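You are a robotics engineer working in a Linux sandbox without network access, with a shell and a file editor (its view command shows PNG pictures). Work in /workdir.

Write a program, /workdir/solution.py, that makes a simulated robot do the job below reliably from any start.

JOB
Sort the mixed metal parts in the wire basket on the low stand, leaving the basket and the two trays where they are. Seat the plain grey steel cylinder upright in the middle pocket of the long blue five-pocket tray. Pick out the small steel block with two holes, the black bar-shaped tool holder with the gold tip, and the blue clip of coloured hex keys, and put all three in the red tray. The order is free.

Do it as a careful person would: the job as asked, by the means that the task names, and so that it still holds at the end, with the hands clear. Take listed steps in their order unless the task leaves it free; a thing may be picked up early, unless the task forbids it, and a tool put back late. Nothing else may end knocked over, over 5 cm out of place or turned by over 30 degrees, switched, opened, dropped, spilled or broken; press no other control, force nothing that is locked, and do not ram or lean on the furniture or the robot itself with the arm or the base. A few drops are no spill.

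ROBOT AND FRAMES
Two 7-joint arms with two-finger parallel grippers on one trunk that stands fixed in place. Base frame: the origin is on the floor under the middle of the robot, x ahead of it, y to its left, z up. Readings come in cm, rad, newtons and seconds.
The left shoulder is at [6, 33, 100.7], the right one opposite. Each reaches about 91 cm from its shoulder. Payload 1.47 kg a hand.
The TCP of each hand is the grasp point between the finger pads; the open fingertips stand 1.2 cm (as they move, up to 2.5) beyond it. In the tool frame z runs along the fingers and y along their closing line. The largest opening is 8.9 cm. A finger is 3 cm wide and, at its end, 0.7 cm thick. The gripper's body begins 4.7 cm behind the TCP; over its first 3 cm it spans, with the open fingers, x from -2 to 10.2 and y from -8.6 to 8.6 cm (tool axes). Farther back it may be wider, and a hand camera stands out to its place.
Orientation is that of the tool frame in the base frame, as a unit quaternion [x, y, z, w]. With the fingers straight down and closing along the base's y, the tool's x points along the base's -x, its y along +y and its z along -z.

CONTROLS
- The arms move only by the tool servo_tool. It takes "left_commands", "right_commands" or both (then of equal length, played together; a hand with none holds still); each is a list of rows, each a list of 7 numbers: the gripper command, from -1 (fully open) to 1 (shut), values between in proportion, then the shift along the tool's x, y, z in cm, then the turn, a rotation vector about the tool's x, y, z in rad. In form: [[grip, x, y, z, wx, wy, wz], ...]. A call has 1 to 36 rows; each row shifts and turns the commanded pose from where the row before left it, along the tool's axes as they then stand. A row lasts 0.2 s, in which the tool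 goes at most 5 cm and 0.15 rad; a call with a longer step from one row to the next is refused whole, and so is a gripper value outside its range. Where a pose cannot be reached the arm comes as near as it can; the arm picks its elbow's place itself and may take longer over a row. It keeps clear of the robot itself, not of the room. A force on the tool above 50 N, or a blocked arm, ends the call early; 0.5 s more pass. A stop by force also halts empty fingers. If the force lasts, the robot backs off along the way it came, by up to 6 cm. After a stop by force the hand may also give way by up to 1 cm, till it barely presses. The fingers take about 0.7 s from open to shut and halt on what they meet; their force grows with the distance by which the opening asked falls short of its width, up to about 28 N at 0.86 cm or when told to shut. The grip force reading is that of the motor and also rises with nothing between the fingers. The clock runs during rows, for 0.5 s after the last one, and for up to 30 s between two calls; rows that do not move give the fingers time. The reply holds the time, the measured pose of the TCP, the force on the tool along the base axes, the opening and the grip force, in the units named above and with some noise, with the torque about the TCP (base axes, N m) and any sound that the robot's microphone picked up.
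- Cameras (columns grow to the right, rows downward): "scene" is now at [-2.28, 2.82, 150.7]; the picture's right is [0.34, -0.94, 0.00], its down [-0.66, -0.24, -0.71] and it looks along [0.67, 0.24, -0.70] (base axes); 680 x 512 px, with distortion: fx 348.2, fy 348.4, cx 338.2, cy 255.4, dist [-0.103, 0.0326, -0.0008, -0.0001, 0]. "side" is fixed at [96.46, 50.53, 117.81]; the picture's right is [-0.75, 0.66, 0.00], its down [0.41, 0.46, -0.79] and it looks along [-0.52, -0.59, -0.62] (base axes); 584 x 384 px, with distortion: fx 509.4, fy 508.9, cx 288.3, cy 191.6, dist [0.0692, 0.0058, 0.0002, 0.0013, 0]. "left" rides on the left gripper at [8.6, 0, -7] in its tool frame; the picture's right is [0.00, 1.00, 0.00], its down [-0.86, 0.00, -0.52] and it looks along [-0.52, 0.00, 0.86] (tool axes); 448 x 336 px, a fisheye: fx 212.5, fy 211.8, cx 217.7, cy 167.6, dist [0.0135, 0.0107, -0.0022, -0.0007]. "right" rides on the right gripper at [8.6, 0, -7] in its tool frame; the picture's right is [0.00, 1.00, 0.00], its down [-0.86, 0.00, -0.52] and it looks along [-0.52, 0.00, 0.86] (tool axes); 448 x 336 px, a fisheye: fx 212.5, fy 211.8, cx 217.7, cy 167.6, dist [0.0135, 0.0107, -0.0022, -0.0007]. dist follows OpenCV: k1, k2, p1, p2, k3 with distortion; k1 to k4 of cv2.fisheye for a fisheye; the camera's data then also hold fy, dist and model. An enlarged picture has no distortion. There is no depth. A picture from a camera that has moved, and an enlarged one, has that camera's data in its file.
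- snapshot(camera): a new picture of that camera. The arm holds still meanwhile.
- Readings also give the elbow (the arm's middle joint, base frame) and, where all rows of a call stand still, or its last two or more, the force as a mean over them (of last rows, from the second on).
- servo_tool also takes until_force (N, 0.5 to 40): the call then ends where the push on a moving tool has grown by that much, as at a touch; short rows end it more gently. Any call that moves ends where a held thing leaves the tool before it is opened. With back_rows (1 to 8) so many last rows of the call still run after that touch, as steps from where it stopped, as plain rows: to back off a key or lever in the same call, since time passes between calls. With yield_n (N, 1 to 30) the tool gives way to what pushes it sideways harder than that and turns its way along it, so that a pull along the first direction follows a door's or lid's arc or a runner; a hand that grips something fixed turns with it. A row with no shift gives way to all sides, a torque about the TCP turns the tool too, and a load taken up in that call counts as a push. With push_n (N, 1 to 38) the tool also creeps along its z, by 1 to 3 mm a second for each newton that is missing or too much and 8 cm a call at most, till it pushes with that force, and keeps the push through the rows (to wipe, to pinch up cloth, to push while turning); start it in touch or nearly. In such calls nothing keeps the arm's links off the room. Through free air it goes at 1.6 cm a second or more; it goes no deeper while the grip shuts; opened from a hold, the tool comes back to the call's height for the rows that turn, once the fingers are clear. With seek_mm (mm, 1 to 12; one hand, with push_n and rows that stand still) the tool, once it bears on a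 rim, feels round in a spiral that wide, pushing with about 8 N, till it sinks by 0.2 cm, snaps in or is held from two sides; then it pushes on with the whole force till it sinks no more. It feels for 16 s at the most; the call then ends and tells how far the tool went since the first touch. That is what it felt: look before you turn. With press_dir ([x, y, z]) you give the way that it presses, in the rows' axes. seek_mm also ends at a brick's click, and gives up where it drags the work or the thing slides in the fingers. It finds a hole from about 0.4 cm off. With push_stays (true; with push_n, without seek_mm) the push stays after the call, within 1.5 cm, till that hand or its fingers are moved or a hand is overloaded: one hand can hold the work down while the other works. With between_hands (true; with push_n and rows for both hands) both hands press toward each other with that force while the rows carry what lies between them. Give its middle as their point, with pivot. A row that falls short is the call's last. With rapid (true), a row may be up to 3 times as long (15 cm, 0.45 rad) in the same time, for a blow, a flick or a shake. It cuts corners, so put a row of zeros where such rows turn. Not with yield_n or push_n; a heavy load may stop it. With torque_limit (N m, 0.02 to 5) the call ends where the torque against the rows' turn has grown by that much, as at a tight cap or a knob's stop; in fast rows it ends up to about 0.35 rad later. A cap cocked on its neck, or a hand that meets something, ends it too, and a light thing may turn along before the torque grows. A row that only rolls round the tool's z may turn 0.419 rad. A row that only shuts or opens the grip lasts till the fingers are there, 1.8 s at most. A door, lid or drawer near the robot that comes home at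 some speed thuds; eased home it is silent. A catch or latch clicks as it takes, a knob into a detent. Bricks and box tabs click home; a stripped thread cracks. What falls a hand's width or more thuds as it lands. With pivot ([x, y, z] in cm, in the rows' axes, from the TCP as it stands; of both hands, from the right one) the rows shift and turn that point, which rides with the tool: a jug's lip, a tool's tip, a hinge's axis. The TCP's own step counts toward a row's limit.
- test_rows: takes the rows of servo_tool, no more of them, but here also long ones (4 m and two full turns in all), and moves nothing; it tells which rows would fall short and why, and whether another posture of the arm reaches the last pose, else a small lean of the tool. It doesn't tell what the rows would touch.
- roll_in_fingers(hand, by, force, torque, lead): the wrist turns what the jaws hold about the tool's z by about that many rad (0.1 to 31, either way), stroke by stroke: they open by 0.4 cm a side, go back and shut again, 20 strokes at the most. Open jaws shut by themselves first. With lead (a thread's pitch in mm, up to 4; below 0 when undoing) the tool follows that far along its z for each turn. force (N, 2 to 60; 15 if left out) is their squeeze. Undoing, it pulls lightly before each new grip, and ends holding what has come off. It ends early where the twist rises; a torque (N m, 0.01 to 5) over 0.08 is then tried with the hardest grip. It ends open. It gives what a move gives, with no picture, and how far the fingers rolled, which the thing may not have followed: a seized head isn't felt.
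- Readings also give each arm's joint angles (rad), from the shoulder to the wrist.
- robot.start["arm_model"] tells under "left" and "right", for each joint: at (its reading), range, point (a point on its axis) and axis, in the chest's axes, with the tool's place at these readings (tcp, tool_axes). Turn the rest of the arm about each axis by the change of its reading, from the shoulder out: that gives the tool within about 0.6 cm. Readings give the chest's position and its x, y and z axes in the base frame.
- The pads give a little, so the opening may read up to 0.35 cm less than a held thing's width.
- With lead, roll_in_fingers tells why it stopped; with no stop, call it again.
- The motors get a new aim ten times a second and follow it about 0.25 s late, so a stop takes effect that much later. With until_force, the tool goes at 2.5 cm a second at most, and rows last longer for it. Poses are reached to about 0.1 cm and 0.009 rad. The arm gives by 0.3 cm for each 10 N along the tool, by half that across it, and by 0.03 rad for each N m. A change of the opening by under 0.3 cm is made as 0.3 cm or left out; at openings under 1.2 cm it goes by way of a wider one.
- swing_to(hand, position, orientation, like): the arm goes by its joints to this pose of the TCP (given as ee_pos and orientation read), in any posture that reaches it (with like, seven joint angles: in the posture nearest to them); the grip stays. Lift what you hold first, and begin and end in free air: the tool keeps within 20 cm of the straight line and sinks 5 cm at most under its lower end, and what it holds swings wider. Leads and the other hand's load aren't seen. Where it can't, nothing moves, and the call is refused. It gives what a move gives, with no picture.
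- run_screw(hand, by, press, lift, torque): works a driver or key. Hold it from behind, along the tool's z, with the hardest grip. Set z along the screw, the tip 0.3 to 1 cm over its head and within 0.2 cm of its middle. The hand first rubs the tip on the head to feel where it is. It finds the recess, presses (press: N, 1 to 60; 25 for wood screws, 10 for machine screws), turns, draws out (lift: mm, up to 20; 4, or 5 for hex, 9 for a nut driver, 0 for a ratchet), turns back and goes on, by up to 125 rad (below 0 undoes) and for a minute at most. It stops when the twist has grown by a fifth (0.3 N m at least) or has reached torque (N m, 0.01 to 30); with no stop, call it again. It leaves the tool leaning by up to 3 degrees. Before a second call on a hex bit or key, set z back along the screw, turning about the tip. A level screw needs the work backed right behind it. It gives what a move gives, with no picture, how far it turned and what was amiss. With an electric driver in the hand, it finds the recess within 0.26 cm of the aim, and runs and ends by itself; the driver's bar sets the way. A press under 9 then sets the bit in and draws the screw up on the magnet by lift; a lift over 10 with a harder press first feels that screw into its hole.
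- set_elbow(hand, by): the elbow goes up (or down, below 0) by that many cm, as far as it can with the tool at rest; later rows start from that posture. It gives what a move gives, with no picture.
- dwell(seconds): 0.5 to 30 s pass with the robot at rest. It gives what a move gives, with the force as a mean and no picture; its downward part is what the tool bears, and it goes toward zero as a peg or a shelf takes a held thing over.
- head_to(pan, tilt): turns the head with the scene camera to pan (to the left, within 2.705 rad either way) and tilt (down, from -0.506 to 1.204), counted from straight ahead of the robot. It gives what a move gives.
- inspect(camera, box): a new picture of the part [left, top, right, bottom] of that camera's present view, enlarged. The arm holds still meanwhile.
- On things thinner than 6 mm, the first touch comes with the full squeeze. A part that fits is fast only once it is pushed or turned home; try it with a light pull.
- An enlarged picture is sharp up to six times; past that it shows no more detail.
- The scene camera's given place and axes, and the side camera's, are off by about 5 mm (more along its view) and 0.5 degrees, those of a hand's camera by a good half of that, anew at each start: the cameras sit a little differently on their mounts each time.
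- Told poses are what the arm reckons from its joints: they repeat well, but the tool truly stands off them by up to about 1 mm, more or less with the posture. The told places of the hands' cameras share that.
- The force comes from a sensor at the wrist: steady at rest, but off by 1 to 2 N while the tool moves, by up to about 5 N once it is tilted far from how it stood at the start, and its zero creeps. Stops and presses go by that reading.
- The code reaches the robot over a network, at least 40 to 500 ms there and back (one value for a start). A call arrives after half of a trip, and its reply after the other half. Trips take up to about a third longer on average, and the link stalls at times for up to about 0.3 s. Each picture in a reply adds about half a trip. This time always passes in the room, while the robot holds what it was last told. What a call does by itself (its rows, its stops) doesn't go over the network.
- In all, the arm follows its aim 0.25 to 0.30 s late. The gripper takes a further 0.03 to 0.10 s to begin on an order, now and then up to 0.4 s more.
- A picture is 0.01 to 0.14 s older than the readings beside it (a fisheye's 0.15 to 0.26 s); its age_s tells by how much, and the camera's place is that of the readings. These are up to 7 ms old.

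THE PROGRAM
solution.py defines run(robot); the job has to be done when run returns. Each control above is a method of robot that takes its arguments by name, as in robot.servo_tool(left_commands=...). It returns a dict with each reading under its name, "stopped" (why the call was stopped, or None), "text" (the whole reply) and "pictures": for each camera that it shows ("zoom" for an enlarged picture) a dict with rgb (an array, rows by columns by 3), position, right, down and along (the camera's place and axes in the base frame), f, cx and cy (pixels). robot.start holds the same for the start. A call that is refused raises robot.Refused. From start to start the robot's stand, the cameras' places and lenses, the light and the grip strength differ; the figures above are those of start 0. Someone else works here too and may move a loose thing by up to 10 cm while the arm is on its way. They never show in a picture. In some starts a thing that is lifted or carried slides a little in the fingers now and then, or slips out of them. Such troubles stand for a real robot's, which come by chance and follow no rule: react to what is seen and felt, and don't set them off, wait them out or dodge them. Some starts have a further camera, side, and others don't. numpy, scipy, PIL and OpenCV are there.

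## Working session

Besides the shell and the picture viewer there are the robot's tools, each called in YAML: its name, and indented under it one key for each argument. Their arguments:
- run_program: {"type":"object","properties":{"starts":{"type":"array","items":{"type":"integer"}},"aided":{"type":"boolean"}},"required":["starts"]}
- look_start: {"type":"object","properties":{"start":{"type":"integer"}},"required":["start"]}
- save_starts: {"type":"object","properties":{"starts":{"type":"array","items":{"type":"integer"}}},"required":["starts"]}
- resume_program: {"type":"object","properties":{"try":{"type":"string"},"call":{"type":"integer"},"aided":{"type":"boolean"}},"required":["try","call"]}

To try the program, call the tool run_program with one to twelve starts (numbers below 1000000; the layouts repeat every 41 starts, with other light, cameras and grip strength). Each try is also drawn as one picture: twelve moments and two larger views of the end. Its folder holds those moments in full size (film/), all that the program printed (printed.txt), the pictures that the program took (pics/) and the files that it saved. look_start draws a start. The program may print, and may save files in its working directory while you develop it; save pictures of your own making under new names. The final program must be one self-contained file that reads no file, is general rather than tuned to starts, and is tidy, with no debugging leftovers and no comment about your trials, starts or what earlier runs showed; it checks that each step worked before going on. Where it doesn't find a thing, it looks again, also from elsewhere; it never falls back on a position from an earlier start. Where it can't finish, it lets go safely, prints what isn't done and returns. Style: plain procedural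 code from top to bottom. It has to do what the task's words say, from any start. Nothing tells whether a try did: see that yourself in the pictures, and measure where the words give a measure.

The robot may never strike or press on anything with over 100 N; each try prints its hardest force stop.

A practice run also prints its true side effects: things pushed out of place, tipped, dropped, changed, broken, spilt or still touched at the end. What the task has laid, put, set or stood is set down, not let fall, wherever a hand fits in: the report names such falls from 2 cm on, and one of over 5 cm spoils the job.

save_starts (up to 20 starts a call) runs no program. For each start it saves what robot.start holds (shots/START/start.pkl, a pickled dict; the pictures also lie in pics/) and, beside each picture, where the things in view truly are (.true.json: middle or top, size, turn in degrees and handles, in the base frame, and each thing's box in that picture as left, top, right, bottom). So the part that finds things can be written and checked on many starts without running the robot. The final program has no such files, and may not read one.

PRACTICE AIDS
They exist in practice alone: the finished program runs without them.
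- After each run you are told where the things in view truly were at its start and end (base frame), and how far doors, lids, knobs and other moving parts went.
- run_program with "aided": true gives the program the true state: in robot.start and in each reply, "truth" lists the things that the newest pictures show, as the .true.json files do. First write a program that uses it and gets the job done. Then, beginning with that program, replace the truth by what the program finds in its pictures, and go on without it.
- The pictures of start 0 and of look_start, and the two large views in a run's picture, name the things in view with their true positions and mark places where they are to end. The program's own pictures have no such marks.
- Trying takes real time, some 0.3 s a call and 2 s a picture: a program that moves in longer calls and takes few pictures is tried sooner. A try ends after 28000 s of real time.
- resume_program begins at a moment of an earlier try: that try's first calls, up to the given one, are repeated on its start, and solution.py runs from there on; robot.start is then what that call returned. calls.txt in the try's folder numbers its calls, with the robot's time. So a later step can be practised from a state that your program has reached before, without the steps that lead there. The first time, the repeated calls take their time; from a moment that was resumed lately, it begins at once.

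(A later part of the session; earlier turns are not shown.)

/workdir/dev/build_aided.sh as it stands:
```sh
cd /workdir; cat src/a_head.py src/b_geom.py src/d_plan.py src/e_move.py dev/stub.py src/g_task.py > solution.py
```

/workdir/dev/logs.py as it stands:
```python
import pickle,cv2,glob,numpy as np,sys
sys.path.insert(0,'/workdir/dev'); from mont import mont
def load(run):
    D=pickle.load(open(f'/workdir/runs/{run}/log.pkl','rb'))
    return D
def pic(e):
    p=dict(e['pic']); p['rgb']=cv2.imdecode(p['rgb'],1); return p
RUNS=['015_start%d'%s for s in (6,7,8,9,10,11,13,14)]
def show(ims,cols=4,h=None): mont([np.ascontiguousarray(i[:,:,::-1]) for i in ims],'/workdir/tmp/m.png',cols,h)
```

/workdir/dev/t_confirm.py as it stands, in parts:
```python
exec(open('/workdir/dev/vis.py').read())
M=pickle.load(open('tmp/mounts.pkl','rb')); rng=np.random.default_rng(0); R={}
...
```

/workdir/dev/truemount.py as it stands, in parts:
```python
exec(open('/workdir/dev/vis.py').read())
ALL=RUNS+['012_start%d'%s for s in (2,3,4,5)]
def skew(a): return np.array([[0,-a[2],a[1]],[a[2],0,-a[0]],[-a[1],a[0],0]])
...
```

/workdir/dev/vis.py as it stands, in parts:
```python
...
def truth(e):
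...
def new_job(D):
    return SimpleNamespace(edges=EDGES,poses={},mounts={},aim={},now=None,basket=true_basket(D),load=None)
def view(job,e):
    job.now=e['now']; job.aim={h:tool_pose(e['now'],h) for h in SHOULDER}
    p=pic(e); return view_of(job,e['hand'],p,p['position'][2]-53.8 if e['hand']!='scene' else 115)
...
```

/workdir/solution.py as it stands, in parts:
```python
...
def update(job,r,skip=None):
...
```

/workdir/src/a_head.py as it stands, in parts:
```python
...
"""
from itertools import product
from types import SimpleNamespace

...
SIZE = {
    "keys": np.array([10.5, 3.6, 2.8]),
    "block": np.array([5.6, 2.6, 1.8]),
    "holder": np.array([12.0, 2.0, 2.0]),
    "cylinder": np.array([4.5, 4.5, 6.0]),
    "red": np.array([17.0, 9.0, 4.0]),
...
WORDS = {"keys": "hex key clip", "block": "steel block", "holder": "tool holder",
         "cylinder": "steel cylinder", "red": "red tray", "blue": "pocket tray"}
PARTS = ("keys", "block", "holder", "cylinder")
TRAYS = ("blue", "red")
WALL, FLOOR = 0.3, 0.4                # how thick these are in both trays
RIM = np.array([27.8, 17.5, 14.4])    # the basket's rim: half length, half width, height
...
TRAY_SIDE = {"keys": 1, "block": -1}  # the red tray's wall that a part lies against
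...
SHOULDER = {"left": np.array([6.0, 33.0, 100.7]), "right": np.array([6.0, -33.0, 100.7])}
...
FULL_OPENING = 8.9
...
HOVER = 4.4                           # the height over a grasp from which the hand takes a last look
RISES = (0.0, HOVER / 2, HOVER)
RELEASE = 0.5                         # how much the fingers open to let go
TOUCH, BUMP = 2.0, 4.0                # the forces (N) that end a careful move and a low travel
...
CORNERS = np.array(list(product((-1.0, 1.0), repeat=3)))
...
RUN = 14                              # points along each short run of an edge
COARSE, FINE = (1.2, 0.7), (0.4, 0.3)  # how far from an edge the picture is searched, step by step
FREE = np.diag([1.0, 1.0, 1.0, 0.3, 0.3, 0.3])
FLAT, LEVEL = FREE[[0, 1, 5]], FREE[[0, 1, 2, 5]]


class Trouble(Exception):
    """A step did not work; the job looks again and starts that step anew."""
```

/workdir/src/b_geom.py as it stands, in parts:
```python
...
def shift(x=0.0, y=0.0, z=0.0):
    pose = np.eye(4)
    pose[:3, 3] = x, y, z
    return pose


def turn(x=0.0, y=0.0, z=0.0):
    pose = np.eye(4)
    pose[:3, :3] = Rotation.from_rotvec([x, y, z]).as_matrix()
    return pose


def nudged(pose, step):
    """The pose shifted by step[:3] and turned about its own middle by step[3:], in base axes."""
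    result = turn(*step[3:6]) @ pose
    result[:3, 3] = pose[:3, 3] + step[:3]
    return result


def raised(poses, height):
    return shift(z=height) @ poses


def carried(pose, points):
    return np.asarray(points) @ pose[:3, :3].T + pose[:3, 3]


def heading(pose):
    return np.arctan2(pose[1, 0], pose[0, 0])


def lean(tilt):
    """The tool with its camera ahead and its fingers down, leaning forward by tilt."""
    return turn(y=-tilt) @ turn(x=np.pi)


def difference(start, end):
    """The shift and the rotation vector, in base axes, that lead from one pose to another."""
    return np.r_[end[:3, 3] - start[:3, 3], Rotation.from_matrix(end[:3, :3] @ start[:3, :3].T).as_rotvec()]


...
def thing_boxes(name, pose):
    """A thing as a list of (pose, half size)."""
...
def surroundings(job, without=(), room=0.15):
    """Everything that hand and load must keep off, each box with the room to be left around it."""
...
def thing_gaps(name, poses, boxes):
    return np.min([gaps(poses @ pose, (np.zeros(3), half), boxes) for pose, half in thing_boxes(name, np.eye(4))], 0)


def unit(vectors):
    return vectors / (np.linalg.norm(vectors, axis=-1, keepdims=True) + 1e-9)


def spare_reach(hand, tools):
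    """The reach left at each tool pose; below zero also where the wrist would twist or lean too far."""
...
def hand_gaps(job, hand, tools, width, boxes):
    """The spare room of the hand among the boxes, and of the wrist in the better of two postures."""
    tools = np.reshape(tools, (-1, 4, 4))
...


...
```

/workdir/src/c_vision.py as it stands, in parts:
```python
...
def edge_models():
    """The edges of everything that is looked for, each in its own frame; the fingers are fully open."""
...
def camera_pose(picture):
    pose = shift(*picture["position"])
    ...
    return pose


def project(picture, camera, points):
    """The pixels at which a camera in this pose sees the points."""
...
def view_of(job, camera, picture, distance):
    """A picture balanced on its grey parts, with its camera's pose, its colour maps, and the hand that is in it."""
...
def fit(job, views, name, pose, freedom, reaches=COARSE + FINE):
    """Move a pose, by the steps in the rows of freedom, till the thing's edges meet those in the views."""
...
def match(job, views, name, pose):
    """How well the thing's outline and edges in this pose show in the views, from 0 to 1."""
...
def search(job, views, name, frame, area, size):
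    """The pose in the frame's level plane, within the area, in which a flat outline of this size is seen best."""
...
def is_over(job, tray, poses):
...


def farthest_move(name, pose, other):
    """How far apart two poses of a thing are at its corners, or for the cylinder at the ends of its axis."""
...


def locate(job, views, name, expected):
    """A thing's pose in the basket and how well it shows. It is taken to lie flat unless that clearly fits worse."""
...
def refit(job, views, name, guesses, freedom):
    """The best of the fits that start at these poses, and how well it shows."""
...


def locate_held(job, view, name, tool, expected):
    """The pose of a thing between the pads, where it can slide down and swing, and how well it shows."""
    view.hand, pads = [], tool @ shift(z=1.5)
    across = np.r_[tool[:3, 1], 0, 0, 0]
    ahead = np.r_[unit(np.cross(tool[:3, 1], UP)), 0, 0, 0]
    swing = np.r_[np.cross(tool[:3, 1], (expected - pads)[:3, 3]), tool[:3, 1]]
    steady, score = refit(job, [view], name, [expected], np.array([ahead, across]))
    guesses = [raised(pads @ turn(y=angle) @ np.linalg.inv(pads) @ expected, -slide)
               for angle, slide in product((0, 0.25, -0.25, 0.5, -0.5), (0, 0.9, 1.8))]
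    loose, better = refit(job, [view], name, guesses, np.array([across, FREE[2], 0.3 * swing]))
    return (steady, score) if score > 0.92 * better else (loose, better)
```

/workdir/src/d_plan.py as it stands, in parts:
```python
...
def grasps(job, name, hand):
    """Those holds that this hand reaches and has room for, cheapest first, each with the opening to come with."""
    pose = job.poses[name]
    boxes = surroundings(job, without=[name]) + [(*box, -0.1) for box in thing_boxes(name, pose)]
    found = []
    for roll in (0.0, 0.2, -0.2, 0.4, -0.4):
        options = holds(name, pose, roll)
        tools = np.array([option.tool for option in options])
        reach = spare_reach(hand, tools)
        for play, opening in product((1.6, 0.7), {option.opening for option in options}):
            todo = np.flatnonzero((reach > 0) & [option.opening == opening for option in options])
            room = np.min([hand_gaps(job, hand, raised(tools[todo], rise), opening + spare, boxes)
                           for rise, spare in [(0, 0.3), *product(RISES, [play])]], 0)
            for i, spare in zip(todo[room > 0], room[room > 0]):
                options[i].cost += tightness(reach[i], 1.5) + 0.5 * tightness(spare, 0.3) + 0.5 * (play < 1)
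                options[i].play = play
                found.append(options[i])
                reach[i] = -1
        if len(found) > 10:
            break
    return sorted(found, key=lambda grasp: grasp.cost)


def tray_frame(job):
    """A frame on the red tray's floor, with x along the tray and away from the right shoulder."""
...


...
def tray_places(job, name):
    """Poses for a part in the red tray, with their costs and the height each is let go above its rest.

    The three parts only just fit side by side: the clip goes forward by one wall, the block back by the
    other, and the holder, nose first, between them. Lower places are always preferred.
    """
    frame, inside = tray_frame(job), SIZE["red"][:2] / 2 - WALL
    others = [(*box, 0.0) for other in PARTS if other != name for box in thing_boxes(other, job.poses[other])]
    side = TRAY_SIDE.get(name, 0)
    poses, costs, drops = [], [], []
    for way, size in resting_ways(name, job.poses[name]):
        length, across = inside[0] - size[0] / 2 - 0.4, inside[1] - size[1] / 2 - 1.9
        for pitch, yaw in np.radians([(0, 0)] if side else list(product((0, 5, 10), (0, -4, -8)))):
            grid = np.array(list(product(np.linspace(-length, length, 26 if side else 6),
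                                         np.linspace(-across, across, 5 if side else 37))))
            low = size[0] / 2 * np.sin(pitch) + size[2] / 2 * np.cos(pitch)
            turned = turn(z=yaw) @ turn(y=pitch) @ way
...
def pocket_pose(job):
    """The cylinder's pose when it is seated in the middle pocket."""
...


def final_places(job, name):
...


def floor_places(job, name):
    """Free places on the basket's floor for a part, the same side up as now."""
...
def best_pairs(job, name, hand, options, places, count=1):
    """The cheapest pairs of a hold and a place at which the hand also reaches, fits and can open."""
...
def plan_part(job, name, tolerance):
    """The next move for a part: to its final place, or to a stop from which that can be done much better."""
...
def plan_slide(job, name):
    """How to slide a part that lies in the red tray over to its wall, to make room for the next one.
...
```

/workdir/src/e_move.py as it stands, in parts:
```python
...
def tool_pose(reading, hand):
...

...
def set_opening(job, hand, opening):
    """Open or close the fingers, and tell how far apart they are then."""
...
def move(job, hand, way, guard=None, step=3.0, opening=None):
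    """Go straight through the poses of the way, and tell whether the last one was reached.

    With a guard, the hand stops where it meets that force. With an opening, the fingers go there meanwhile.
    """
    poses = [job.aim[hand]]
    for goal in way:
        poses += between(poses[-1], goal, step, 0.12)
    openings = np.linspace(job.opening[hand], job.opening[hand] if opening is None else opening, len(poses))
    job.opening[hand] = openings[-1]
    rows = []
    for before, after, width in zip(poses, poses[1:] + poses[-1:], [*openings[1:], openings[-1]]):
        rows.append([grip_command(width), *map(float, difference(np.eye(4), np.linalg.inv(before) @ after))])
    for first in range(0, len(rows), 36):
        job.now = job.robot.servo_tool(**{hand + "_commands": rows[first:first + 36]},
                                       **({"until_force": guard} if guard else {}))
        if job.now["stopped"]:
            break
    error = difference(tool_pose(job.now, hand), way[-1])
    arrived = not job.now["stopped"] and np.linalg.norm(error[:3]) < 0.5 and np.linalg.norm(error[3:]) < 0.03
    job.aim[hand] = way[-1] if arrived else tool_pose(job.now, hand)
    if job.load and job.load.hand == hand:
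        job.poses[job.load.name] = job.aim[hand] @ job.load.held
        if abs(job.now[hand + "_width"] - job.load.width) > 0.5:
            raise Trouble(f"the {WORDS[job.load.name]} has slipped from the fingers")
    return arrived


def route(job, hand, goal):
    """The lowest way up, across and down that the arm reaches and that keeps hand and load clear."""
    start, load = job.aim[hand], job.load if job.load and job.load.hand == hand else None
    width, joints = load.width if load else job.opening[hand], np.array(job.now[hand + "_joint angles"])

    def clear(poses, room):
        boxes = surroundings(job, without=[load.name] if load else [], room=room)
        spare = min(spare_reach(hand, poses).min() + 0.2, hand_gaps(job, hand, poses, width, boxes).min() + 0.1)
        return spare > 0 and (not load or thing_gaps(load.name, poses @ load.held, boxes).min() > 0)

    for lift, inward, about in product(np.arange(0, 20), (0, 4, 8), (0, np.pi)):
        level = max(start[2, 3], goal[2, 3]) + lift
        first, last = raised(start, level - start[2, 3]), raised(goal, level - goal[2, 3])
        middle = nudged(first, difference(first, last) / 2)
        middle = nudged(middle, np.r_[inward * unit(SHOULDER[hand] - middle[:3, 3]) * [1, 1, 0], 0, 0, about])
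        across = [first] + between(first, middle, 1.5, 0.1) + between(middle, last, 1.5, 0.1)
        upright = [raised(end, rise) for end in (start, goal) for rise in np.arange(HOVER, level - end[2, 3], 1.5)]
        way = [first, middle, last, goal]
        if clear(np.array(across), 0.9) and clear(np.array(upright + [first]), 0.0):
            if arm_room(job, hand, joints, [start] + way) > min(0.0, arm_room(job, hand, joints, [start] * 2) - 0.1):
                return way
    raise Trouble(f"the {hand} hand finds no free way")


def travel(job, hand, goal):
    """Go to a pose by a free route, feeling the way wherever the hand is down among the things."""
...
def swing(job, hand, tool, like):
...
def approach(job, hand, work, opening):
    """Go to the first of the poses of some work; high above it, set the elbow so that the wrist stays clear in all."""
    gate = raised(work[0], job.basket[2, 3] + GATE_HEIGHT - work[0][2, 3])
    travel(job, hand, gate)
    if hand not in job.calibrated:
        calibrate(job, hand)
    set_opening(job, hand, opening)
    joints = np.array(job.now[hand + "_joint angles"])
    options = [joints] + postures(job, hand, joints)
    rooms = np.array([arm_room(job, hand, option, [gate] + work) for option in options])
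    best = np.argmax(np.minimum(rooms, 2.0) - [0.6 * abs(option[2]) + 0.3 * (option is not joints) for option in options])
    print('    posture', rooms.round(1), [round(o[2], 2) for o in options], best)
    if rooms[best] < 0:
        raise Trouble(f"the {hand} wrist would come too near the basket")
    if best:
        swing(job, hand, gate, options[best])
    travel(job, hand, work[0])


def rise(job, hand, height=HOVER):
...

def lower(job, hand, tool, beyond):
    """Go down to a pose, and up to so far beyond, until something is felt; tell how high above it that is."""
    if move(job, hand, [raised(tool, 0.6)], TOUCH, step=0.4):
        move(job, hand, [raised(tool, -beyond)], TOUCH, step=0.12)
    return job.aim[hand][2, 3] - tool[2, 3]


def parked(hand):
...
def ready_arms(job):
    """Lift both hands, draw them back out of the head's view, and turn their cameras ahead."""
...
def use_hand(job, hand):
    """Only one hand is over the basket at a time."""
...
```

```bash
cd /workdir; cat > tmp/a.py <<'E'
exec(open('/workdir/dev/vis.py').read())
def rep(tag,P,T):
    d=P[:3,3]-T[:3,3]; a=(np.degrees(heading(P)-heading(T))+90)%180-90
    return f'{tag} {d} {a:.1f}'
for run in ['016_start3','016_start6','016_start9','016_start13']+RUNS+['012_start%d'%s for s in (2,3,4,5)]:
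    D=load(run); job=new_job(D); T=job.basket; e=D['log'][1]; v=view(job,e); t0=time.time()
    res=[search(job,[v],'basket',shift(65,0,h),(60,75),2*RIM) for h in np.arange(45,90,3.0)]
    sc=np.array([r[0] for r in res]); P=raised(res[sc.argmax()][1],-RIM[2])
    P=fit(job,[v],'basket',P,LEVEL,(3,2,1.2))
    tr=[search(job,[v],n,raised(P,SIZE[n][2]),RIM[:2]-1,SIZE[n])[0] for n in TRAYS]
    print(run,(sc*100).round().astype(int),rep('fit',P,T),'%.2f'%match(job,[v],'basket',P),np.array(tr),'%.1f'%(time.time()-t0))
E
python3 tmp/a.py
```

```text
016_start3 [5 5 5 5 5 5 4 4 8 4 3 3 3 3 3] fit [-0.02  0.    0.99] -0.1 0.31 [0.33 0.23] 1.2
016_start6 [5 4 4 5 4 4 4 4 7 3 3 3 3 3 3] fit [-0.71  0.43  0.49] 0.1 0.28 [0.27 0.22] 1.2
016_start9 [ 8  7  8  8  9  8  8  7 10 11  6  6  6  6  5] fit [-0.42 -0.68  2.76] 0.1 0.44 [0.27 0.22] 1.2
016_start13 [ 7  7  7  8  8  8  7  9 11  6  6  6  6  5  5] fit [-0.02  0.91 -0.05] 0.0 0.42 [0.28 0.23] 1.2
015_start6 [10 10 11 11 10 10  9 12 17  8  7  8  8  7  6] fit [-0.73  0.4   0.43] 0.1 0.47 [0.27 0.25] 1.2
015_start7 [13 13 14 13 13 12 10 20 14 10 10  9 10  8  7] fit [-0.07  0.03 -1.06] -0.0 0.56 [0.29 0.26] 1.2
015_start8 [12 14 14 12 13 12 11 11 19  9  9  9  8  7  7] fit [-0.46 -0.58  0.98] 0.0 0.50 [0.29 0.25] 1.2
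015_start9 [13 12 13 13 14 12 13 12 17 17 10 10  9 10  8] fit [-0.41 -0.72  2.7 ] 0.2 0.53 [0.28 0.23] 1.2
015_start10 [15 13 12 13 12 11 10 13 22 11  9 10  9  9  7] fit [0.06 0.45 0.78] 0.3 0.56 [0.27 0.25] 1.2
015_start11 [13 13 14 13 14 12 11 14 20 10 10 11  7  8  8] fit [0.68 0.9  0.33] 0.1 0.56 [0.29 0.24] 1.2
015_start13 [12 11 13 14 14 13 12 17 19 11  9 10  9  9  8] fit [-0.08  0.88 -0.09] 0.1 0.56 [0.29 0.25] 1.2
015_start14 [12 11 12 12 12 12 11 16 17  9 10  9  8  8  8] fit [-0.4  -0.59 -0.03] 0.1 0.51 [0.26 0.25] 1.2
012_start2 [13 13 13 14 14 13 12 14 21 10  8 10  9  9  8] fit [-0.82  0.92  0.59] -0.2 0.55 [0.28 0.25] 1.2
012_start3 [11 12 11 12 11 11  9 11 18  8  7  9  7  7  6] fit [-0.11 -0.05  0.97] -0.1 0.51 [0.31 0.25] 1.2
012_start4 [10 10 10  8 10  8  8 10 13  7  7  6  6  6  6] fit [-0.99  0.58  0.21] 0.2 0.44 [0.33 0.26] 1.2
012_start5 [14 13 14 15 16 14 14 13 22 13  9 11 10  9  9] fit [-0.7  -0.93  1.41] -0.8 0.59 [0.29 0.25] 1.3
```

```bash
cd /workdir; python3 - <<'E'
s=open('src/c_vision.py').read()
s=s.replace('''    view.hand, pads = [], tool @ shift(z=1.5)
''','''    view, pads = SimpleNamespace(**{**vars(view), "hand": []}), tool @ shift(z=1.5)
''')
open('src/c_vision.py','w').write(s)

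s=open('src/a_head.py').read()
s=s.replace('''from itertools import product
''','''from collections import Counter
from itertools import product
''')
s=s.replace('''RELEASE = 0.5 ''','''SAG = 1.3                             # extra room under a load, in case it slides in the fingers
RELEASE = 0.5 ''')
s=s.replace('''FLAT, LEVEL = FREE[[0, 1, 5]], FREE[[0, 1, 2, 5]]
''','''FLAT, LEVEL = FREE[[0, 1, 5]], FREE[[0, 1, 2, 5]]
CLEAR, FAINT = 0.45, 0.3              # how well a thing must show: at a first look, and at the least
HEAD_TURNS = [(0.0, 0.9), (0.5, 0.9), (-0.5, 0.9), (0.0, 0.6), (0.0, 1.15)]
VIEWPOINTS = [[(6, -12), (-9, -12)], [(14, -6), (-2, -3)], [(-15, -6), (2, -18)]]  # over the basket, in pairs
''')
s=s.replace('''    """A step did not work; the job looks again and starts that step anew."""
''','''    """A step did not work; the job looks again and starts that step anew."""


class Slip(Trouble):
    """A part has slid in the fingers, or out of them."""
''')
open('src/a_head.py','w').write(s)

s=open('src/d_plan.py').read()
s=s.replace('''    others = [(*box, 0.0) for other in PARTS if other != name for box in thing_boxes(other, job.poses[other])]
''','''    others = [(*box, 0.0) for other in job.poses.keys() - {name, *TRAYS} for box in thing_boxes(other, job.poses[other])]
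''')
s=s.replace('''                options[i].play = play
''','''                options[i].cost += sum(np.exp(-np.sum((difference(tools[i], tool) / [1, 1, 1, 0.15, 0.15, 0.15]) ** 2))
                                       for tool in job.failed_grasps)
                options[i].play = play
''')
open('src/d_plan.py','w').write(s)

s=open('src/e_move.py').read()
s=s.replace('''raise Trouble(f"the {WORDS[job.load.name]} has slipped from the fingers")''','''raise Slip(f"the {WORDS[job.load.name]} has slipped from the fingers")''')
s=s.replace('''    def clear(poses, room):
        boxes = surroundings(job, without=[load.name] if load else [], room=room)
        spare = min(spare_reach(hand, poses).min() + 0.2, hand_gaps(job, hand, poses, width, boxes).min() + 0.1)
        return spare > 0 and (not load or thing_gaps(load.name, poses @ load.held, boxes).min() > 0)
''','''    def clear(poses, room, sag):
        boxes = surroundings(job, without=[load.name] if load else [], room=room)
        spare = min(spare_reach(hand, poses).min() + 0.2, hand_gaps(job, hand, poses, width, boxes).min() + 0.1)
        return spare > 0 and (not load or thing_gaps(load.name, raised(poses, -sag) @ load.held, boxes).min() > 0)
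''')
s=s.replace("if clear(np.array(across), 0.9) and clear(np.array(upright + [first]), 0.0):","if clear(np.array(across), 0.9, SAG) and clear(np.array(upright + [first]), 0.0, 0.0):")
s=s.replace('''    if hand not in job.calibrated:
        calibrate(job, hand)
''','')
s=s.replace('''    print('    posture', rooms.round(1), [round(o[2], 2) for o in options], best)
''','')
open('src/e_move.py','w').write(s)
E
cat > src/f_look.py <<'E'

# ---------------------------------------------------------------- looking


def camera_mount(job, hand):
    """The told pose of a hand's camera in the tool's frame."""
    return np.linalg.inv(tool_pose(job.robot.start, hand)) @ camera_pose(job.robot.start["pictures"][hand])


def zoom(job, hand, points):
    """An enlarged view, by a hand's camera, of the part of its picture that holds these points."""
    lens = job.robot.start["pictures"][hand]
    pixels, frame = project(lens, job.aim[hand] @ camera_mount(job, hand), points), np.array(lens["rgb"].shape[1::-1])
    low, high = np.maximum(pixels.min(0), 0), np.minimum(pixels.max(0), frame)
    side = int(np.clip((high - low).max(), 100, 300))
    corner = np.clip((low + high - side) / 2, 0, frame - side).astype(int)
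    picture = job.robot.inspect(camera=hand, box=[*corner.tolist(), *(corner + side).tolist()])["pictures"]["zoom"]
    return view_of(job, hand, picture, picture["position"][2] - job.basket[2, 3])


def around(job, name, margin):
    """The corners of a thing and its surroundings; of the long tray only its three middle pockets."""
    return carried(job.poses[name], CORNERS * (np.minimum(SIZE[name] / 2, 8.5) + [margin, margin, 0]))


def find_basket(job):
    """Turn the head till it sees a basket's rim with both trays inside."""
    for pan, tilt in HEAD_TURNS:
        job.now = job.robot.head_to(pan=pan, tilt=tilt)
        rows, columns = job.robot.start["pictures"]["scene"]["rgb"].shape[:2]
        box = [columns // 6, rows // 6, columns * 5 // 6, rows * 5 // 6]
        views = [view_of(job, "scene", job.robot.inspect(camera="scene", box=box)["pictures"]["zoom"], 115)]
        rims = [search(job, views, "basket", shift(65, 0, height), (60, 75), 2 * RIM) for height in range(45, 90, 3)]
        poses = [fit(job, views, "basket", raised(rim, -RIM[2]), LEVEL, WIDE)
                 for _, rim in sorted(rims, key=lambda found: -found[0])[:4]]
        basket = max(poses, key=lambda pose: match(job, views, "basket", pose))
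        if all(search(job, views, tray, raised(basket, SIZE[tray][2]), RIM[:2], SIZE[tray])[0] > 0.1 for tray in TRAYS):
            job.basket = basket if basket[:3, 1] @ (basket[:3, 3] - SHOULDER["right"]) > 0 else basket @ turn(z=np.pi)
            return
    raise Trouble("the basket with the two trays is not to be seen")


def calibrate(job, hand):
    """Find where a hand's camera really sits, from how it sees the open fingers against several backgrounds."""
    mount, views = camera_mount(job, hand), []
    for tilt in (0.8, 0.6, 0.4):
        move(job, hand, [parked(hand) @ turn(y=tilt)], opening=FULL_OPENING)
        views.append(zoom(job, hand, carried(job.aim[hand], CORNERS * [2, 6, 2])))
        views[-1].pose, views[-1].hand = mount, []
    move(job, hand, [parked(hand)])
    fingers = fit(job, views, "fingers", np.eye(4), FREE[:3], (*COARSE, 0.5, 0.5, 0.25))
    if np.linalg.norm(fingers[:3, 3]) < 1.2:
        job.mounts[hand] = np.linalg.inv(fingers @ mount) @ mount


def viewpoint(job, x, y, height=26.0):
    """A pose from which the right hand's camera looks down into the basket, drawn in to where the arm reaches."""
    tool = job.basket @ shift(x, y, height) @ turn(z=np.pi / 2) @ lean(0.44)
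    inward = unit((SHOULDER["right"] - tool[:3, 3]) * [1, 1, 0])
    poses = np.array([shift(*(inward * way)) @ tool for way in range(30)])
    return poses[np.argmax(spare_reach("right", poses) >= 2)]


def measure_basket(job):
    """The head tells the basket's place only roughly; measure its rim with the right hand's camera."""
    views = []
    for x in (-8, 4):
        travel(job, "right", viewpoint(job, x, -10, 32))
        picture = job.robot.snapshot(camera="right")["pictures"]["right"]
        views.append(view_of(job, "right", picture, picture["position"][2] - job.basket[2, 3] - RIM[2]))
    poses = [fit(job, views, "basket", raised(job.basket, change), LEVEL, WIDE + COARSE + FINE) for change in (0, -2, 2)]
    job.basket = max(poses, key=lambda pose: match(job, views, "basket", pose))


def survey(job):
    """Find everything in the basket anew; while something does not show clearly, look from more places."""
    use_hand(job, "right")
    views = []
    for pair in VIEWPOINTS:
        for x, y in pair:
            travel(job, "right", viewpoint(job, x, y))
            set_opening(job, "right", FULL_OPENING)
            views += [zoom(job, "right", carried(job.basket, CORNERS * [14, 15, 0] + [half, 0, 2])) for half in (11, -11)]
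        before, job.poses, least = job.poses, {}, 1.0
        for name in (*TRAYS, "cylinder", "keys", "holder", "block"):
            pose, score = locate(job, views, name, before.get(name))
            least = min(least, score)
            if score > FAINT:
                job.poses[name] = pose
        if least > CLEAR:
            break
    if not all(tray in job.poses for tray in TRAYS):
        raise Trouble("the two trays are not to be seen")
    return views


def measure_floor(job, views):
    """Set the height of the basket's floor by the trays that stand on it."""
    change = np.mean([(fit(job, views, tray, job.poses[tray], LEVEL, FINE * 2) - job.poses[tray])[2, 3] for tray in TRAYS])
    job.basket = raised(job.basket, change)


def remeasure(job, view, name):
    """Take a thing's pose from a close view, and tell whether it is still about where it was."""
    before = job.poses[name]
    pose, score = refit(job, [view], name, [shift(*(way * before[:3, 0])) @ before for way in (0, 2, -2, 4, -4)], FLAT)
    still = score > FAINT and farthest_move(name, before, pose) < 0.9
    if still:
        job.poses[name] = pose
    return still


def confirm(job, view, name):
    """Make sure of a thing's pose before acting on it; with the red tray, of the parts in it too."""
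    if not remeasure(job, view, name):
        raise Trouble(f"the {WORDS[name]} is not where it was")
    for part in PARTS:
        if name == "red" and part in job.poses and is_placed(job, part) and is_over(job, "red", job.poses[part]):
            remeasure(job, view, part)


def look_at_load(job, *trays):
    """Measure how the load sits in the fingers, in one picture with the tray that it is over; tell how far it shifted."""
    load, tool = job.load, job.aim[job.load.hand]
    view = zoom(job, load.hand, np.concatenate([around(job, name, 1.2) for name in (load.name, *trays)]))
    expected = tool @ load.held
    job.poses[load.name] = locate_held(job, view, load.name, tool, expected)
    load.held = np.linalg.inv(tool) @ job.poses[load.name]
    for tray in trays:
        confirm(job, view, tray)
    return farthest_move(load.name, expected, job.poses[load.name])
E
python3 - <<'E'
s=open('/workdir/src/c_vision.py').read()
s=s.replace('''where it can slide down and swing, and how well it shows."""''','''where it can slide down and swing."""''')
s=s.replace("    return (steady, score) if score > 0.92 * better else (loose, better)","    return steady if score > 0.92 * better else loose")
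open('/workdir/src/c_vision.py','w').write(s)
s=open('/workdir/src/a_head.py').read()
s=s.replace("COARSE, FINE = (1.2, 0.7), (0.4, 0.3)  # how far","WIDE, COARSE, FINE = (3, 2, 1.2), (1.2, 0.7), (0.4, 0.3)  # how far")
open('/workdir/src/a_head.py','w').write(s)
E
cat > src/g_task.py <<'E'

# ---------------------------------------------------------------- the steps of the job


def take(job, name, plan):
    """Look once more from above the part, go down, shut the fingers on it, lift it and see that it came along."""
    hand, grasp = plan.hand, plan.grasp
    use_hand(job, hand)
    opening = grasp.opening + grasp.play
    on_part = np.linalg.inv(job.poses[name]) @ grasp.tool
    above = raised(grasp.tool, HOVER)
    approach(job, hand, [above, grasp.tool, above, raised(plan.tool, HOVER), plan.tool], opening)
    confirm(job, zoom(job, hand, around(job, name, 2.5)), name)
    tool = job.poses[name] @ on_part
    if not move(job, hand, [raised(tool, HOVER), tool], TOUCH, step=0.5):
        if np.linalg.norm((job.aim[hand] - tool)[:3, 3]) > 0.4:
            raise Trouble(f"the hand met something on its way down to the {WORDS[name]}")
        rise(job, hand, 0.2)
    tool = job.aim[hand]
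    if abs(set_opening(job, hand, 0.0) - grasp.width) > 0.35:
        set_opening(job, hand, opening)
        raise Trouble(f"the fingers did not close on the {WORDS[name]} as they should")
    job.load = SimpleNamespace(name=name, hand=hand, held=grasp.held, taken=grasp.held, width=grasp.width)
    rise(job, hand, 3.0)
    if look_at_load(job) > 1.0:
        lower(job, hand, tool, 0.0)
        release(job, RELEASE)
        raise Slip(f"the {WORDS[name]} has slid in the fingers")


def release(job, play):
    hand, width = job.load.hand, job.load.width
    job.load = None
    set_opening(job, hand, width + play)
    rise(job, hand)


def aim_at(job, places, limit):
    """The best of the places for the load as it now sits in the fingers; a slight swing need not be made good."""
    load, way = job.load, difference(job.load.taken, job.load.held)
    options = [SimpleNamespace(held=held, cost=cost, width=load.width, tool=job.aim[load.hand]) for held, cost in
               ((load.held, 0.0), (shift(*way[:3]) @ load.taken, 12 * np.linalg.norm(way[3:])))]
    pairs = best_pairs(job, load.name, load.hand, options, places)
    if not pairs or pairs[0].cost > limit:
        raise Slip(f"the {WORDS[load.name]} has shifted too far in the fingers")
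    return pairs[0]


def put_in_tray(job, plan):
    """Line the part up with the tray in one picture and lower it; if it lands on something, try a little aside."""
    name, hand, limit = job.load.name, job.load.hand, plan.cost - plan.grasp.cost + 2.5
    travel(job, hand, raised(plan.tool, HOVER + 0.4))
    for aside in (0.0, 0.2, -0.2):
        look_at_load(job, "red")
        plan = aim_at(job, tray_places(job, name), limit)
        across = tray_frame(job)[:3, 1] * TRAY_SIDE["keys"]
        tool = shift(*(aside * across)) @ plan.tool
        way = [raised(tool, HOVER + 0.4)]
        if name == "holder":
            # The gap is narrow: come down clear of the clip, then lean on the clip's side to miss the block.
            wide, tool = shift(*(-0.35 * across)) @ tool, shift(*(0.1 * across)) @ tool
            way = [raised(wide, HOVER + 0.4), raised(wide, 1.15), raised(tool, 1.05)]
        height = lower(job, hand, tool, 0.0 if plan.drop else 0.5, way)
        if height + plan.drop < 1.3:
            release(job, RELEASE)
            return
        rise(job, hand, HOVER + 0.4 - height)
    raise Trouble(f"the {WORDS[name]} met something on its way into the tray")


def put_in_pocket(job, plan):
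    """Line the cylinder up with the pocket in one picture and lower it; if it lands on a wall, try a little aside."""
    hand = job.load.hand
    travel(job, hand, raised(plan.tool, 2.4))
    for aside in [(0, 0), (0, 0), (0.18, 0), (-0.18, 0), (0, 0.18), (0, -0.18)]:
        look_at_load(job, "blue")
        tool = shift(*(job.poses["blue"][:3, :2] @ aside)) @ aim_at(job, final_places(job, "cylinder"), 3.0).tool
        if lower(job, hand, tool, 0.8, [raised(tool, 1.9)]) < 0.6:
            release(job, 1.6)
            return
        rise(job, hand, 0.8)
    raise Trouble("the cylinder does not go into the pocket")


def put_on_floor(job, plan, places):
    hand = job.load.hand
    travel(job, hand, raised(plan.tool, 2.6))
    look_at_load(job)
    tool = aim_at(job, places, np.inf).tool
    travel(job, hand, raised(tool, 2.4))
    lower(job, hand, tool, 1.0)
    release(job, RELEASE)


def move_part(job, name):
    """Take a part one move nearer to where it belongs. A grasp that came to nothing is shunned afterwards."""
    job.tries[name] += 1
    plan, stops = plan_part(job, name, 0.7 * (job.stops[name] + 1) ** 2)
    try:
        take(job, name, plan)
        if stops is not None:
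            put_on_floor(job, plan, stops)
            job.stops[name] += 1
        elif name == "cylinder":
            put_in_pocket(job, plan)
        else:
            put_in_tray(job, plan)
    except Trouble as trouble:
        if not isinstance(trouble, Slip):
            job.failed_grasps.append(plan.grasp.tool)
        raise


def slide_part(job, name):
    job.slides[name] += 1
    plan = plan_slide(job, name)
    if not plan:
        return
    hand = plan.hand
    use_hand(job, hand)
    on_tray = np.linalg.inv(job.poses["red"]) @ [plan.start, plan.end]
    approach(job, hand, [raised(plan.start, HOVER + 0.4), plan.start, plan.end], plan.wide)
    confirm(job, zoom(job, hand, around(job, "red", 2.5)), "red")
    start, end = job.poses["red"] @ on_tray
    if not move(job, hand, [raised(start, HOVER + 0.4), start], TOUCH, step=0.4):
        if np.linalg.norm((job.aim[hand] - start)[:3, 3]) > 0.4:
            raise Trouble(f"the hand met something beside the {WORDS[name]}")
        rise(job, hand, 0.3)
    end = raised(end, (job.aim[hand] - start)[2, 3])
    move(job, hand, [end], BUMP, step=0.2, opening=max(plan.narrow - 0.3, 0))
    if plan.narrow:
        set_opening(job, hand, plan.narrow + 0.8)
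    else:
        move(job, hand, [nudged(end, 0.2 * difference(end, start))])
    rise(job, hand)


def recover(job):
    """After a trouble: set down whatever is still held, on a free place or else right below, and lift the hand."""
    hand = job.hand
    job.now = job.robot.dwell(seconds=1.0)
    if job.load and abs(job.now[hand + "_width"] - job.load.width) < 0.5:
        try:
            places = floor_places(job, job.load.name)
            put_on_floor(job, aim_at(job, places, np.inf), places)
            return
        except (Trouble, job.robot.Refused) as trouble:
            print("Trouble:", trouble)
            job.now = job.robot.dwell(seconds=1.0)
    held, job.load = job.load, None
    if held and job.now[hand + "_width"] > 0.8:
        move(job, hand, [raised(job.aim[hand], job.basket[2, 3] + 2.5 - job.aim[hand][2, 3])], TOUCH, step=0.3)
        set_opening(job, hand, job.now[hand + "_width"] + RELEASE)
    move(job, hand, [raised(job.aim[hand], HOVER)], step=1.0)


def tray_corners(job, name):
    return carried(np.linalg.inv(tray_frame(job)) @ job.poses[name], CORNERS * SIZE[name] / 2)


def is_placed(job, name):
    if not job.poses.keys() >= {name, *TRAYS} or (job.load and job.load.name == name):
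        return False
    if name == "cylinder":
        off = job.poses[name][:3, 3] - pocket_pose(job)[:3, 3]
        return np.hypot(off[0], off[1]) < 0.5 and abs(off[2]) < 0.6 and abs(job.poses[name][2, 2]) > 0.99
    corners = tray_corners(job, name)
    return np.all(np.abs(corners[:, :2]) < SIZE["red"][:2] / 2 + 0.1) and corners[:, 2].mean() < SIZE["red"][2]


def next_step(job):
    """The step to do next and the part that it is for, or None when nothing more can be done."""
    waiting = [name for name in PARTS if not is_placed(job, name)]
    for name, side in TRAY_SIDE.items():
        if name not in waiting and "holder" in waiting and job.slides[name] < 2:
            if SIZE["red"][1] / 2 - WALL - np.max(side * tray_corners(job, name)[:, 1]) > 0.4:
                return slide_part, name
    waiting = [name for name in waiting if name in job.poses and job.tries[name] < 10]
    return (move_part, min(waiting, key=lambda name: job.tries[name] // 5)) if waiting else None


def sort_parts(job):
    """Look, do one step, and look again, till everything is in its place; then take the hand away."""
    for _ in range(40):
        try:
            survey(job)
            step = next_step(job)
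            if not step:
                travel(job, job.hand, parked(job.hand))
                return
            step[0](job, step[1])
        except (Trouble, job.robot.Refused) as trouble:
            print("Trouble:", trouble)
            recover(job)
    travel(job, job.hand, parked(job.hand))


def run(robot):
    job = SimpleNamespace(robot=robot, now=robot.start, hand="right", load=None, basket=None, poses={}, mounts={},
                          aim={hand: tool_pose(robot.start, hand) for hand in SHOULDER},
                          opening=dict.fromkeys(SHOULDER, FULL_OPENING), edges=edge_models(),
                          tries=Counter(), stops=Counter(), slides=Counter(), failed_grasps=[])
    try:
        ready_arms(job)
        find_basket(job)
        for hand in SHOULDER:
            calibrate(job, hand)
        measure_basket(job)
        measure_floor(job, survey(job))
        sort_parts(job)
    except (Trouble, robot.Refused) as trouble:
        print("Trouble:", trouble)
    missing = [WORDS[name] for name in PARTS if not is_placed(job, name)]
    print("Not in place: " + ", ".join(missing) if missing else "All four parts are in their places.")
E
python3 - <<'E'
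s=open('/workdir/src/e_move.py').read()
s=s.replace('''def lower(job, hand, tool, beyond):
    """Go down to a pose, and up to so far beyond, until something is felt; tell how high above it that is."""
    if move(job, hand, [raised(tool, 0.6)], TOUCH, step=0.4):
''','''def lower(job, hand, tool, beyond, way=()):
    """Go down a way to a pose, and up to so far beyond, until something is felt; tell how high above it that is."""
    if move(job, hand, [*way, raised(tool, 0.6)], TOUCH, step=0.4):
''')
open('/workdir/src/e_move.py','w').write(s)
E
cat > dev/hooks.py <<'E'

# ---------------------------------------------------------------- DEV: notes and logs
import pickle, time, traceback
LOG=[]; NOTES=open('notes.txt','w'); STATE=SimpleNamespace(job=None,reply=None,tag='',truth={})
np.set_printoptions(precision=2,suppress=True,linewidth=250)
TRUE={"hex key set":("keys",0),"spare chuck jaw":("block",-90),"turning tool holder":("holder",-90),"steel blank":("cylinder",0),"reject tray":("red",0),"pocket tray":("blue",0)}
def say(*a):
    NOTES.write(f"{STATE.job.now['time'] if STATE.job else 0:6.1f} "+' '.join(map(str,a))+'\n'); NOTES.flush()
_print=print
def print(*a): say('PRINT',*a,'|',(STATE.job.now.get('stopped') or '')[:90]); _print(*a)
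def true_poses(r):
    T=r.get('truth') or []; T=T['things'] if isinstance(T,dict) else T; out={}
    for t in T:
        if t['name'] in TRUE:
            n,a=TRUE[t['name']]; P=shift(*t['centre'])@turn(z=np.radians(t['yaw']+a))
            out[n]=(P@shift(-.1,0,-.15) if n=='holder' else P,t['tilt'])
    return out
def uvz(job,P):
    L=np.linalg.inv(job.basket)@P; return f'(u{-L[0,3]:.1f} v{L[1,3]:.1f} z{L[2,3]:.1f} az{np.degrees(heading(P)):.0f} t{np.degrees(np.arcsin(np.clip(P[2,0],-1,1))):.0f})'
def off(n,P):
    if n not in STATE.truth: return ''
    T,tl=STATE.truth[n]; d=P[:3,3]-T[:3,3]; a=0 if n=='cylinder' else (np.degrees(heading(P)-heading(T))+90)%180-90
    t=np.degrees(np.arccos(min(np.abs(P[2,:3]).max(),1)))
    return f'**{d} a{a:.0f} t{t:.0f}/{tl}' if np.linalg.norm(d)>.35 or abs(a)>2.5 or abs(t-tl)>5 else f'e{np.hypot(d[0],d[1]):.2f}'
class Watch:
    def __init__(s,robot): s.robot=robot
    def __getattr__(s,k):
        f=getattr(s.robot,k)
        if k in('start','Refused'): return f
        def g(**kw):
            r=f(**kw); STATE.reply=r
            if k in('inspect','snapshot'): STATE.truth.update(true_poses(r))
            extra=[a for a in r if 'leant' in a or 'sound' in a or 'heard' in a or 'short' in a]
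            if extra: say('   !!',[(a,r[a]) for a in extra])
            if r.get('stopped') and 'as much as was asked' not in r['stopped']: say('   STOP',r['stopped'][:120])
            return r
        return g
def hook(name,before=None,after=None):
    f=globals()[name]
    def g(*a,**k):
        if before: before(*a,**k)
        r=f(*a,**k)
        if after: after(r,*a,**k)
        return r
    globals()[name]=g
def begin(job): STATE.job=job
def tag(t): return lambda job,*a: setattr(STATE,'tag',t(job,*a) if callable(t) else t)
def keep(v,job,camera,picture,distance):
    p=dict(picture); p['rgb']=cv2.imencode('.png',p['rgb'])[1]
    LOG.append(dict(tag=STATE.tag,hand=camera,pic=p,truth=STATE.reply.get('truth'),now={k:v for k,v in job.now.items() if k not in('pictures','truth','arm_model','text')},
        load=job.load and dict(vars(job.load)),poses=dict(job.poses),aim=dict(job.aim),basket=job.basket,mounts=dict(job.mounts)))
SC={}
hook('ready_arms',begin); hook('view_of',None,keep)
hook('find_basket',tag('head'),lambda r,job: say('head basket',job.basket[:3,3],'%.1f'%np.degrees(heading(job.basket))))
hook('calibrate',tag('fingers'),lambda r,job,hand: say('mount',hand,job.mounts.get(hand,np.eye(4))[:3,3]))
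hook('measure_basket',tag('wide'),lambda r,job: say('wide basket',job.basket[:3,3],'%.1f'%np.degrees(heading(job.basket))))
hook('measure_floor',None,lambda r,job,v: say('floor %.2f'%job.basket[2,3]))
hook('locate',None,lambda r,job,v,n,e: SC.update({n:r}))
def surveyed(r,job):
    say(f'survey #{len(LOG)-1} views {len(r)}',' '.join(f'| {n[:3]} {s:.2f} {off(n,P)}' for n,(P,s) in SC.items()))
    F=np.linalg.inv(tray_frame(job))
    say('    ',' '.join(n[:3]+(str((F@P)[:3,3].round(1))+'%.0f'%np.degrees(np.arcsin(P[2,0])) if n in PARTS[:3] and is_placed(job,n) else uvz(job,P)) for n,P in job.poses.items()))
hook('survey',tag('survey'),surveyed)
hook('plan_part',lambda *a: setattr(STATE,'t0',time.process_time()),lambda r,job,name,tol: say(f"PLAN {name} {r[0].hand} {'final' if r[1] is None else 'relay'} cost {r[0].cost:.2f} pick",uvz(job,r[0].grasp.tool),'place',uvz(job,r[0].tool),'drop',r[0].drop,'%.0fs'%(time.process_time()-STATE.t0)))
hook('plan_slide',None,lambda r,job,name: say('SLIDE',name,r and (r.hand,uvz(job,r.start),'%.1f>%.1f'%(r.wide,r.narrow))))
hook('take',tag(lambda job,name,plan:'confirm '+name)); hook('slide_part',tag('confirm red'))
hook('refit',None,lambda r,job,v,n,g,f: SC.update({n:r}))
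hook('remeasure',None,lambda r,job,v,n: say(f'    remeasure #{len(LOG)-1}',n,r,'%.2f'%SC[n][1],off(n,SC[n][0])))
hook('look_at_load',tag(lambda job,*a:'load '+job.load.name),lambda r,job,*a: say(f'    load #{len(LOG)-1}',job.load.name,'shift %.2f'%r,'swing %.0f'%np.degrees(np.linalg.norm(difference(job.load.taken,job.load.held)[3:])),off(job.load.name,job.poses[job.load.name])))
hook('aim_at',None,lambda r,job,p,l: say('    aim cost %.2f of %.2f'%(r.cost,l),uvz(job,r.tool),'drop',r.drop))
hook('lower',None,lambda r,*a: say('    lower %.2f'%r))
_run=run
def run(robot):
    try: _run(Watch(robot))
    except Exception: say(traceback.format_exc()); raise
    finally:
        pickle.dump(dict(log=LOG,start={k:v for k,v in robot.start.items() if k!='pictures'},lens={k:{a:b for a,b in v.items() if a!='rgb'} for k,v in robot.start['pictures'].items()}),open('log.pkl','wb'))
E
cat > dev/build.sh <<'E'
# sh dev/build.sh [dev]
cd /workdir; cat src/a_head.py src/b_geom.py src/c_vision.py src/d_plan.py src/e_move.py src/f_look.py src/g_task.py > solution.py
if [ "$1" = dev ]; then cat dev/hooks.py >> solution.py; fi
python3 -m py_compile solution.py; rm -rf __pycache__
E
sh dev/build.sh dev; wc -l solution.py; cat dev/offline.py
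```

```text
1458 solution.py
import time,sys,pickle
import numpy as np
src=''.join(open(f'/workdir/src/{n}.py').read() for n in ('a_head','b_geom','d_plan'))
exec(src)
U=np.array([-1,1,0])/2**.5;V=np.array([1,1,0])/2**.5
ST={'A':(66.96,3.07),'B':(74.03,-4.0),'C':(74.03,3.07),'D':(70.495,-.465)}
START=pickle.load(open('/workdir/shots/2/start.pkl','rb'))
def mk(s):
    B=shift(*ST[s],53.8)@turn(z=np.radians(-45))   # x=-u, y=+v
    def P(u,v,n,alongv): return B@shift(-u,v,SIZE[n][2]/2)@turn(z=np.pi/2*alongv)
    return SimpleNamespace(robot=SimpleNamespace(start=START),basket=B,poses=dict(keys=P(7.04,5.97,'keys',0),blue=P(-.93,.41,'blue',1),red=P(-10.8,.5,'red',1),block=P(6.97,-8.03,'block',1),cylinder=P(16.97,8,'cylinder',0),holder=P(15.98,-1.0,'holder',1)))
def uv(job,T):
    d=T[:3,3]-job.basket[:3,3]; return f'({d@U:.1f},{d@V:.1f},{d[2]:.1f}) az{np.degrees(heading(T)):.0f} tilt{np.degrees(np.arcsin(T[2,0])):.0f}'
def post(job,hand,work):
    q=np.array([0.162, -0.316, -0.154, 2.499, -0.059, 0.956, 0.049])*([1]*7 if hand=='left' else [-1,1,-1,1,-1,1,-1])
    gate = raised(work[0], job.basket[2, 3] + GATE_HEIGHT - work[0][2, 3])
    for T in between(arm_pose(job,hand,q)[0],gate,2,.1): q=joints_at(job,hand,q,T)
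    o=[q]+postures(job,hand,q); r=np.array([arm_room(job,hand,x,[gate]+work) for x in o]); k=np.argsort([x[2] for x in o])
    print('      rooms now %.2f:%.1f |'%(q[2],r[0]),' '.join('%.2f:%.1f'%(o[i][2],r[i]) for i in k))
def show(job,name,pair,final):
    g=pair.grasp
    print(' ',name,pair.hand,'final' if final else 'relay',f'cost {pair.cost:.2f}/{g.cost:.2f} open {g.opening+getattr(g,'play',0):.1f} pick',uv(job,g.tool),f'reach {spare_reach(pair.hand,g.tool)[0]:.1f} held',g.held[:3,3].round(1),'place',uv(job,pair.tool),f'reach {spare_reach(pair.hand,pair.tool)[0]:.1f}','tray',(np.linalg.inv(tray_frame(job))@pair.pose)[:3,3].round(2),pair.drop)
if __name__=='__main__':
  for s in sys.argv[1]:
    job=mk(s); print(s)
    for name in PARTS:
        for k in range(3):
            t=time.time(); pair,stops=plan_part(job,name,0.7); final=stops is None; show(job,name,pair,final); t1=time.time()
            post(job,pair.hand,[raised(pair.grasp.tool,HOVER),pair.grasp.tool,raised(pair.grasp.tool,HOVER),raised(pair.tool,HOVER),pair.tool]); print('      time',round(t1-t,1),round(time.time()-t1,1))
            job.poses[name]=raised(pair.pose,-pair.drop)
            if final: break
        if name in TRAY_SIDE:
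            t=time.time(); q=plan_slide(job,name); print('   squeeze',q and (q.hand,round(q.cost,2),uv(job,q.start),round(q.wide,1),uv(job,q.end)),round(time.time()-t,1))
            if q: post(job,q.hand,[raised(q.start,HOVER),q.start,q.end])
            F=tray_frame(job); L=np.linalg.inv(F)@job.poses[name]; L[1,3]=TRAY_SIDE[name]*(4.2-SIZE[name][1]/2)
            if s=='C' and name=='keys': L=shift(0,-.7,0)@L@turn(z=-.14)
            job.poses[name]=F@L
```

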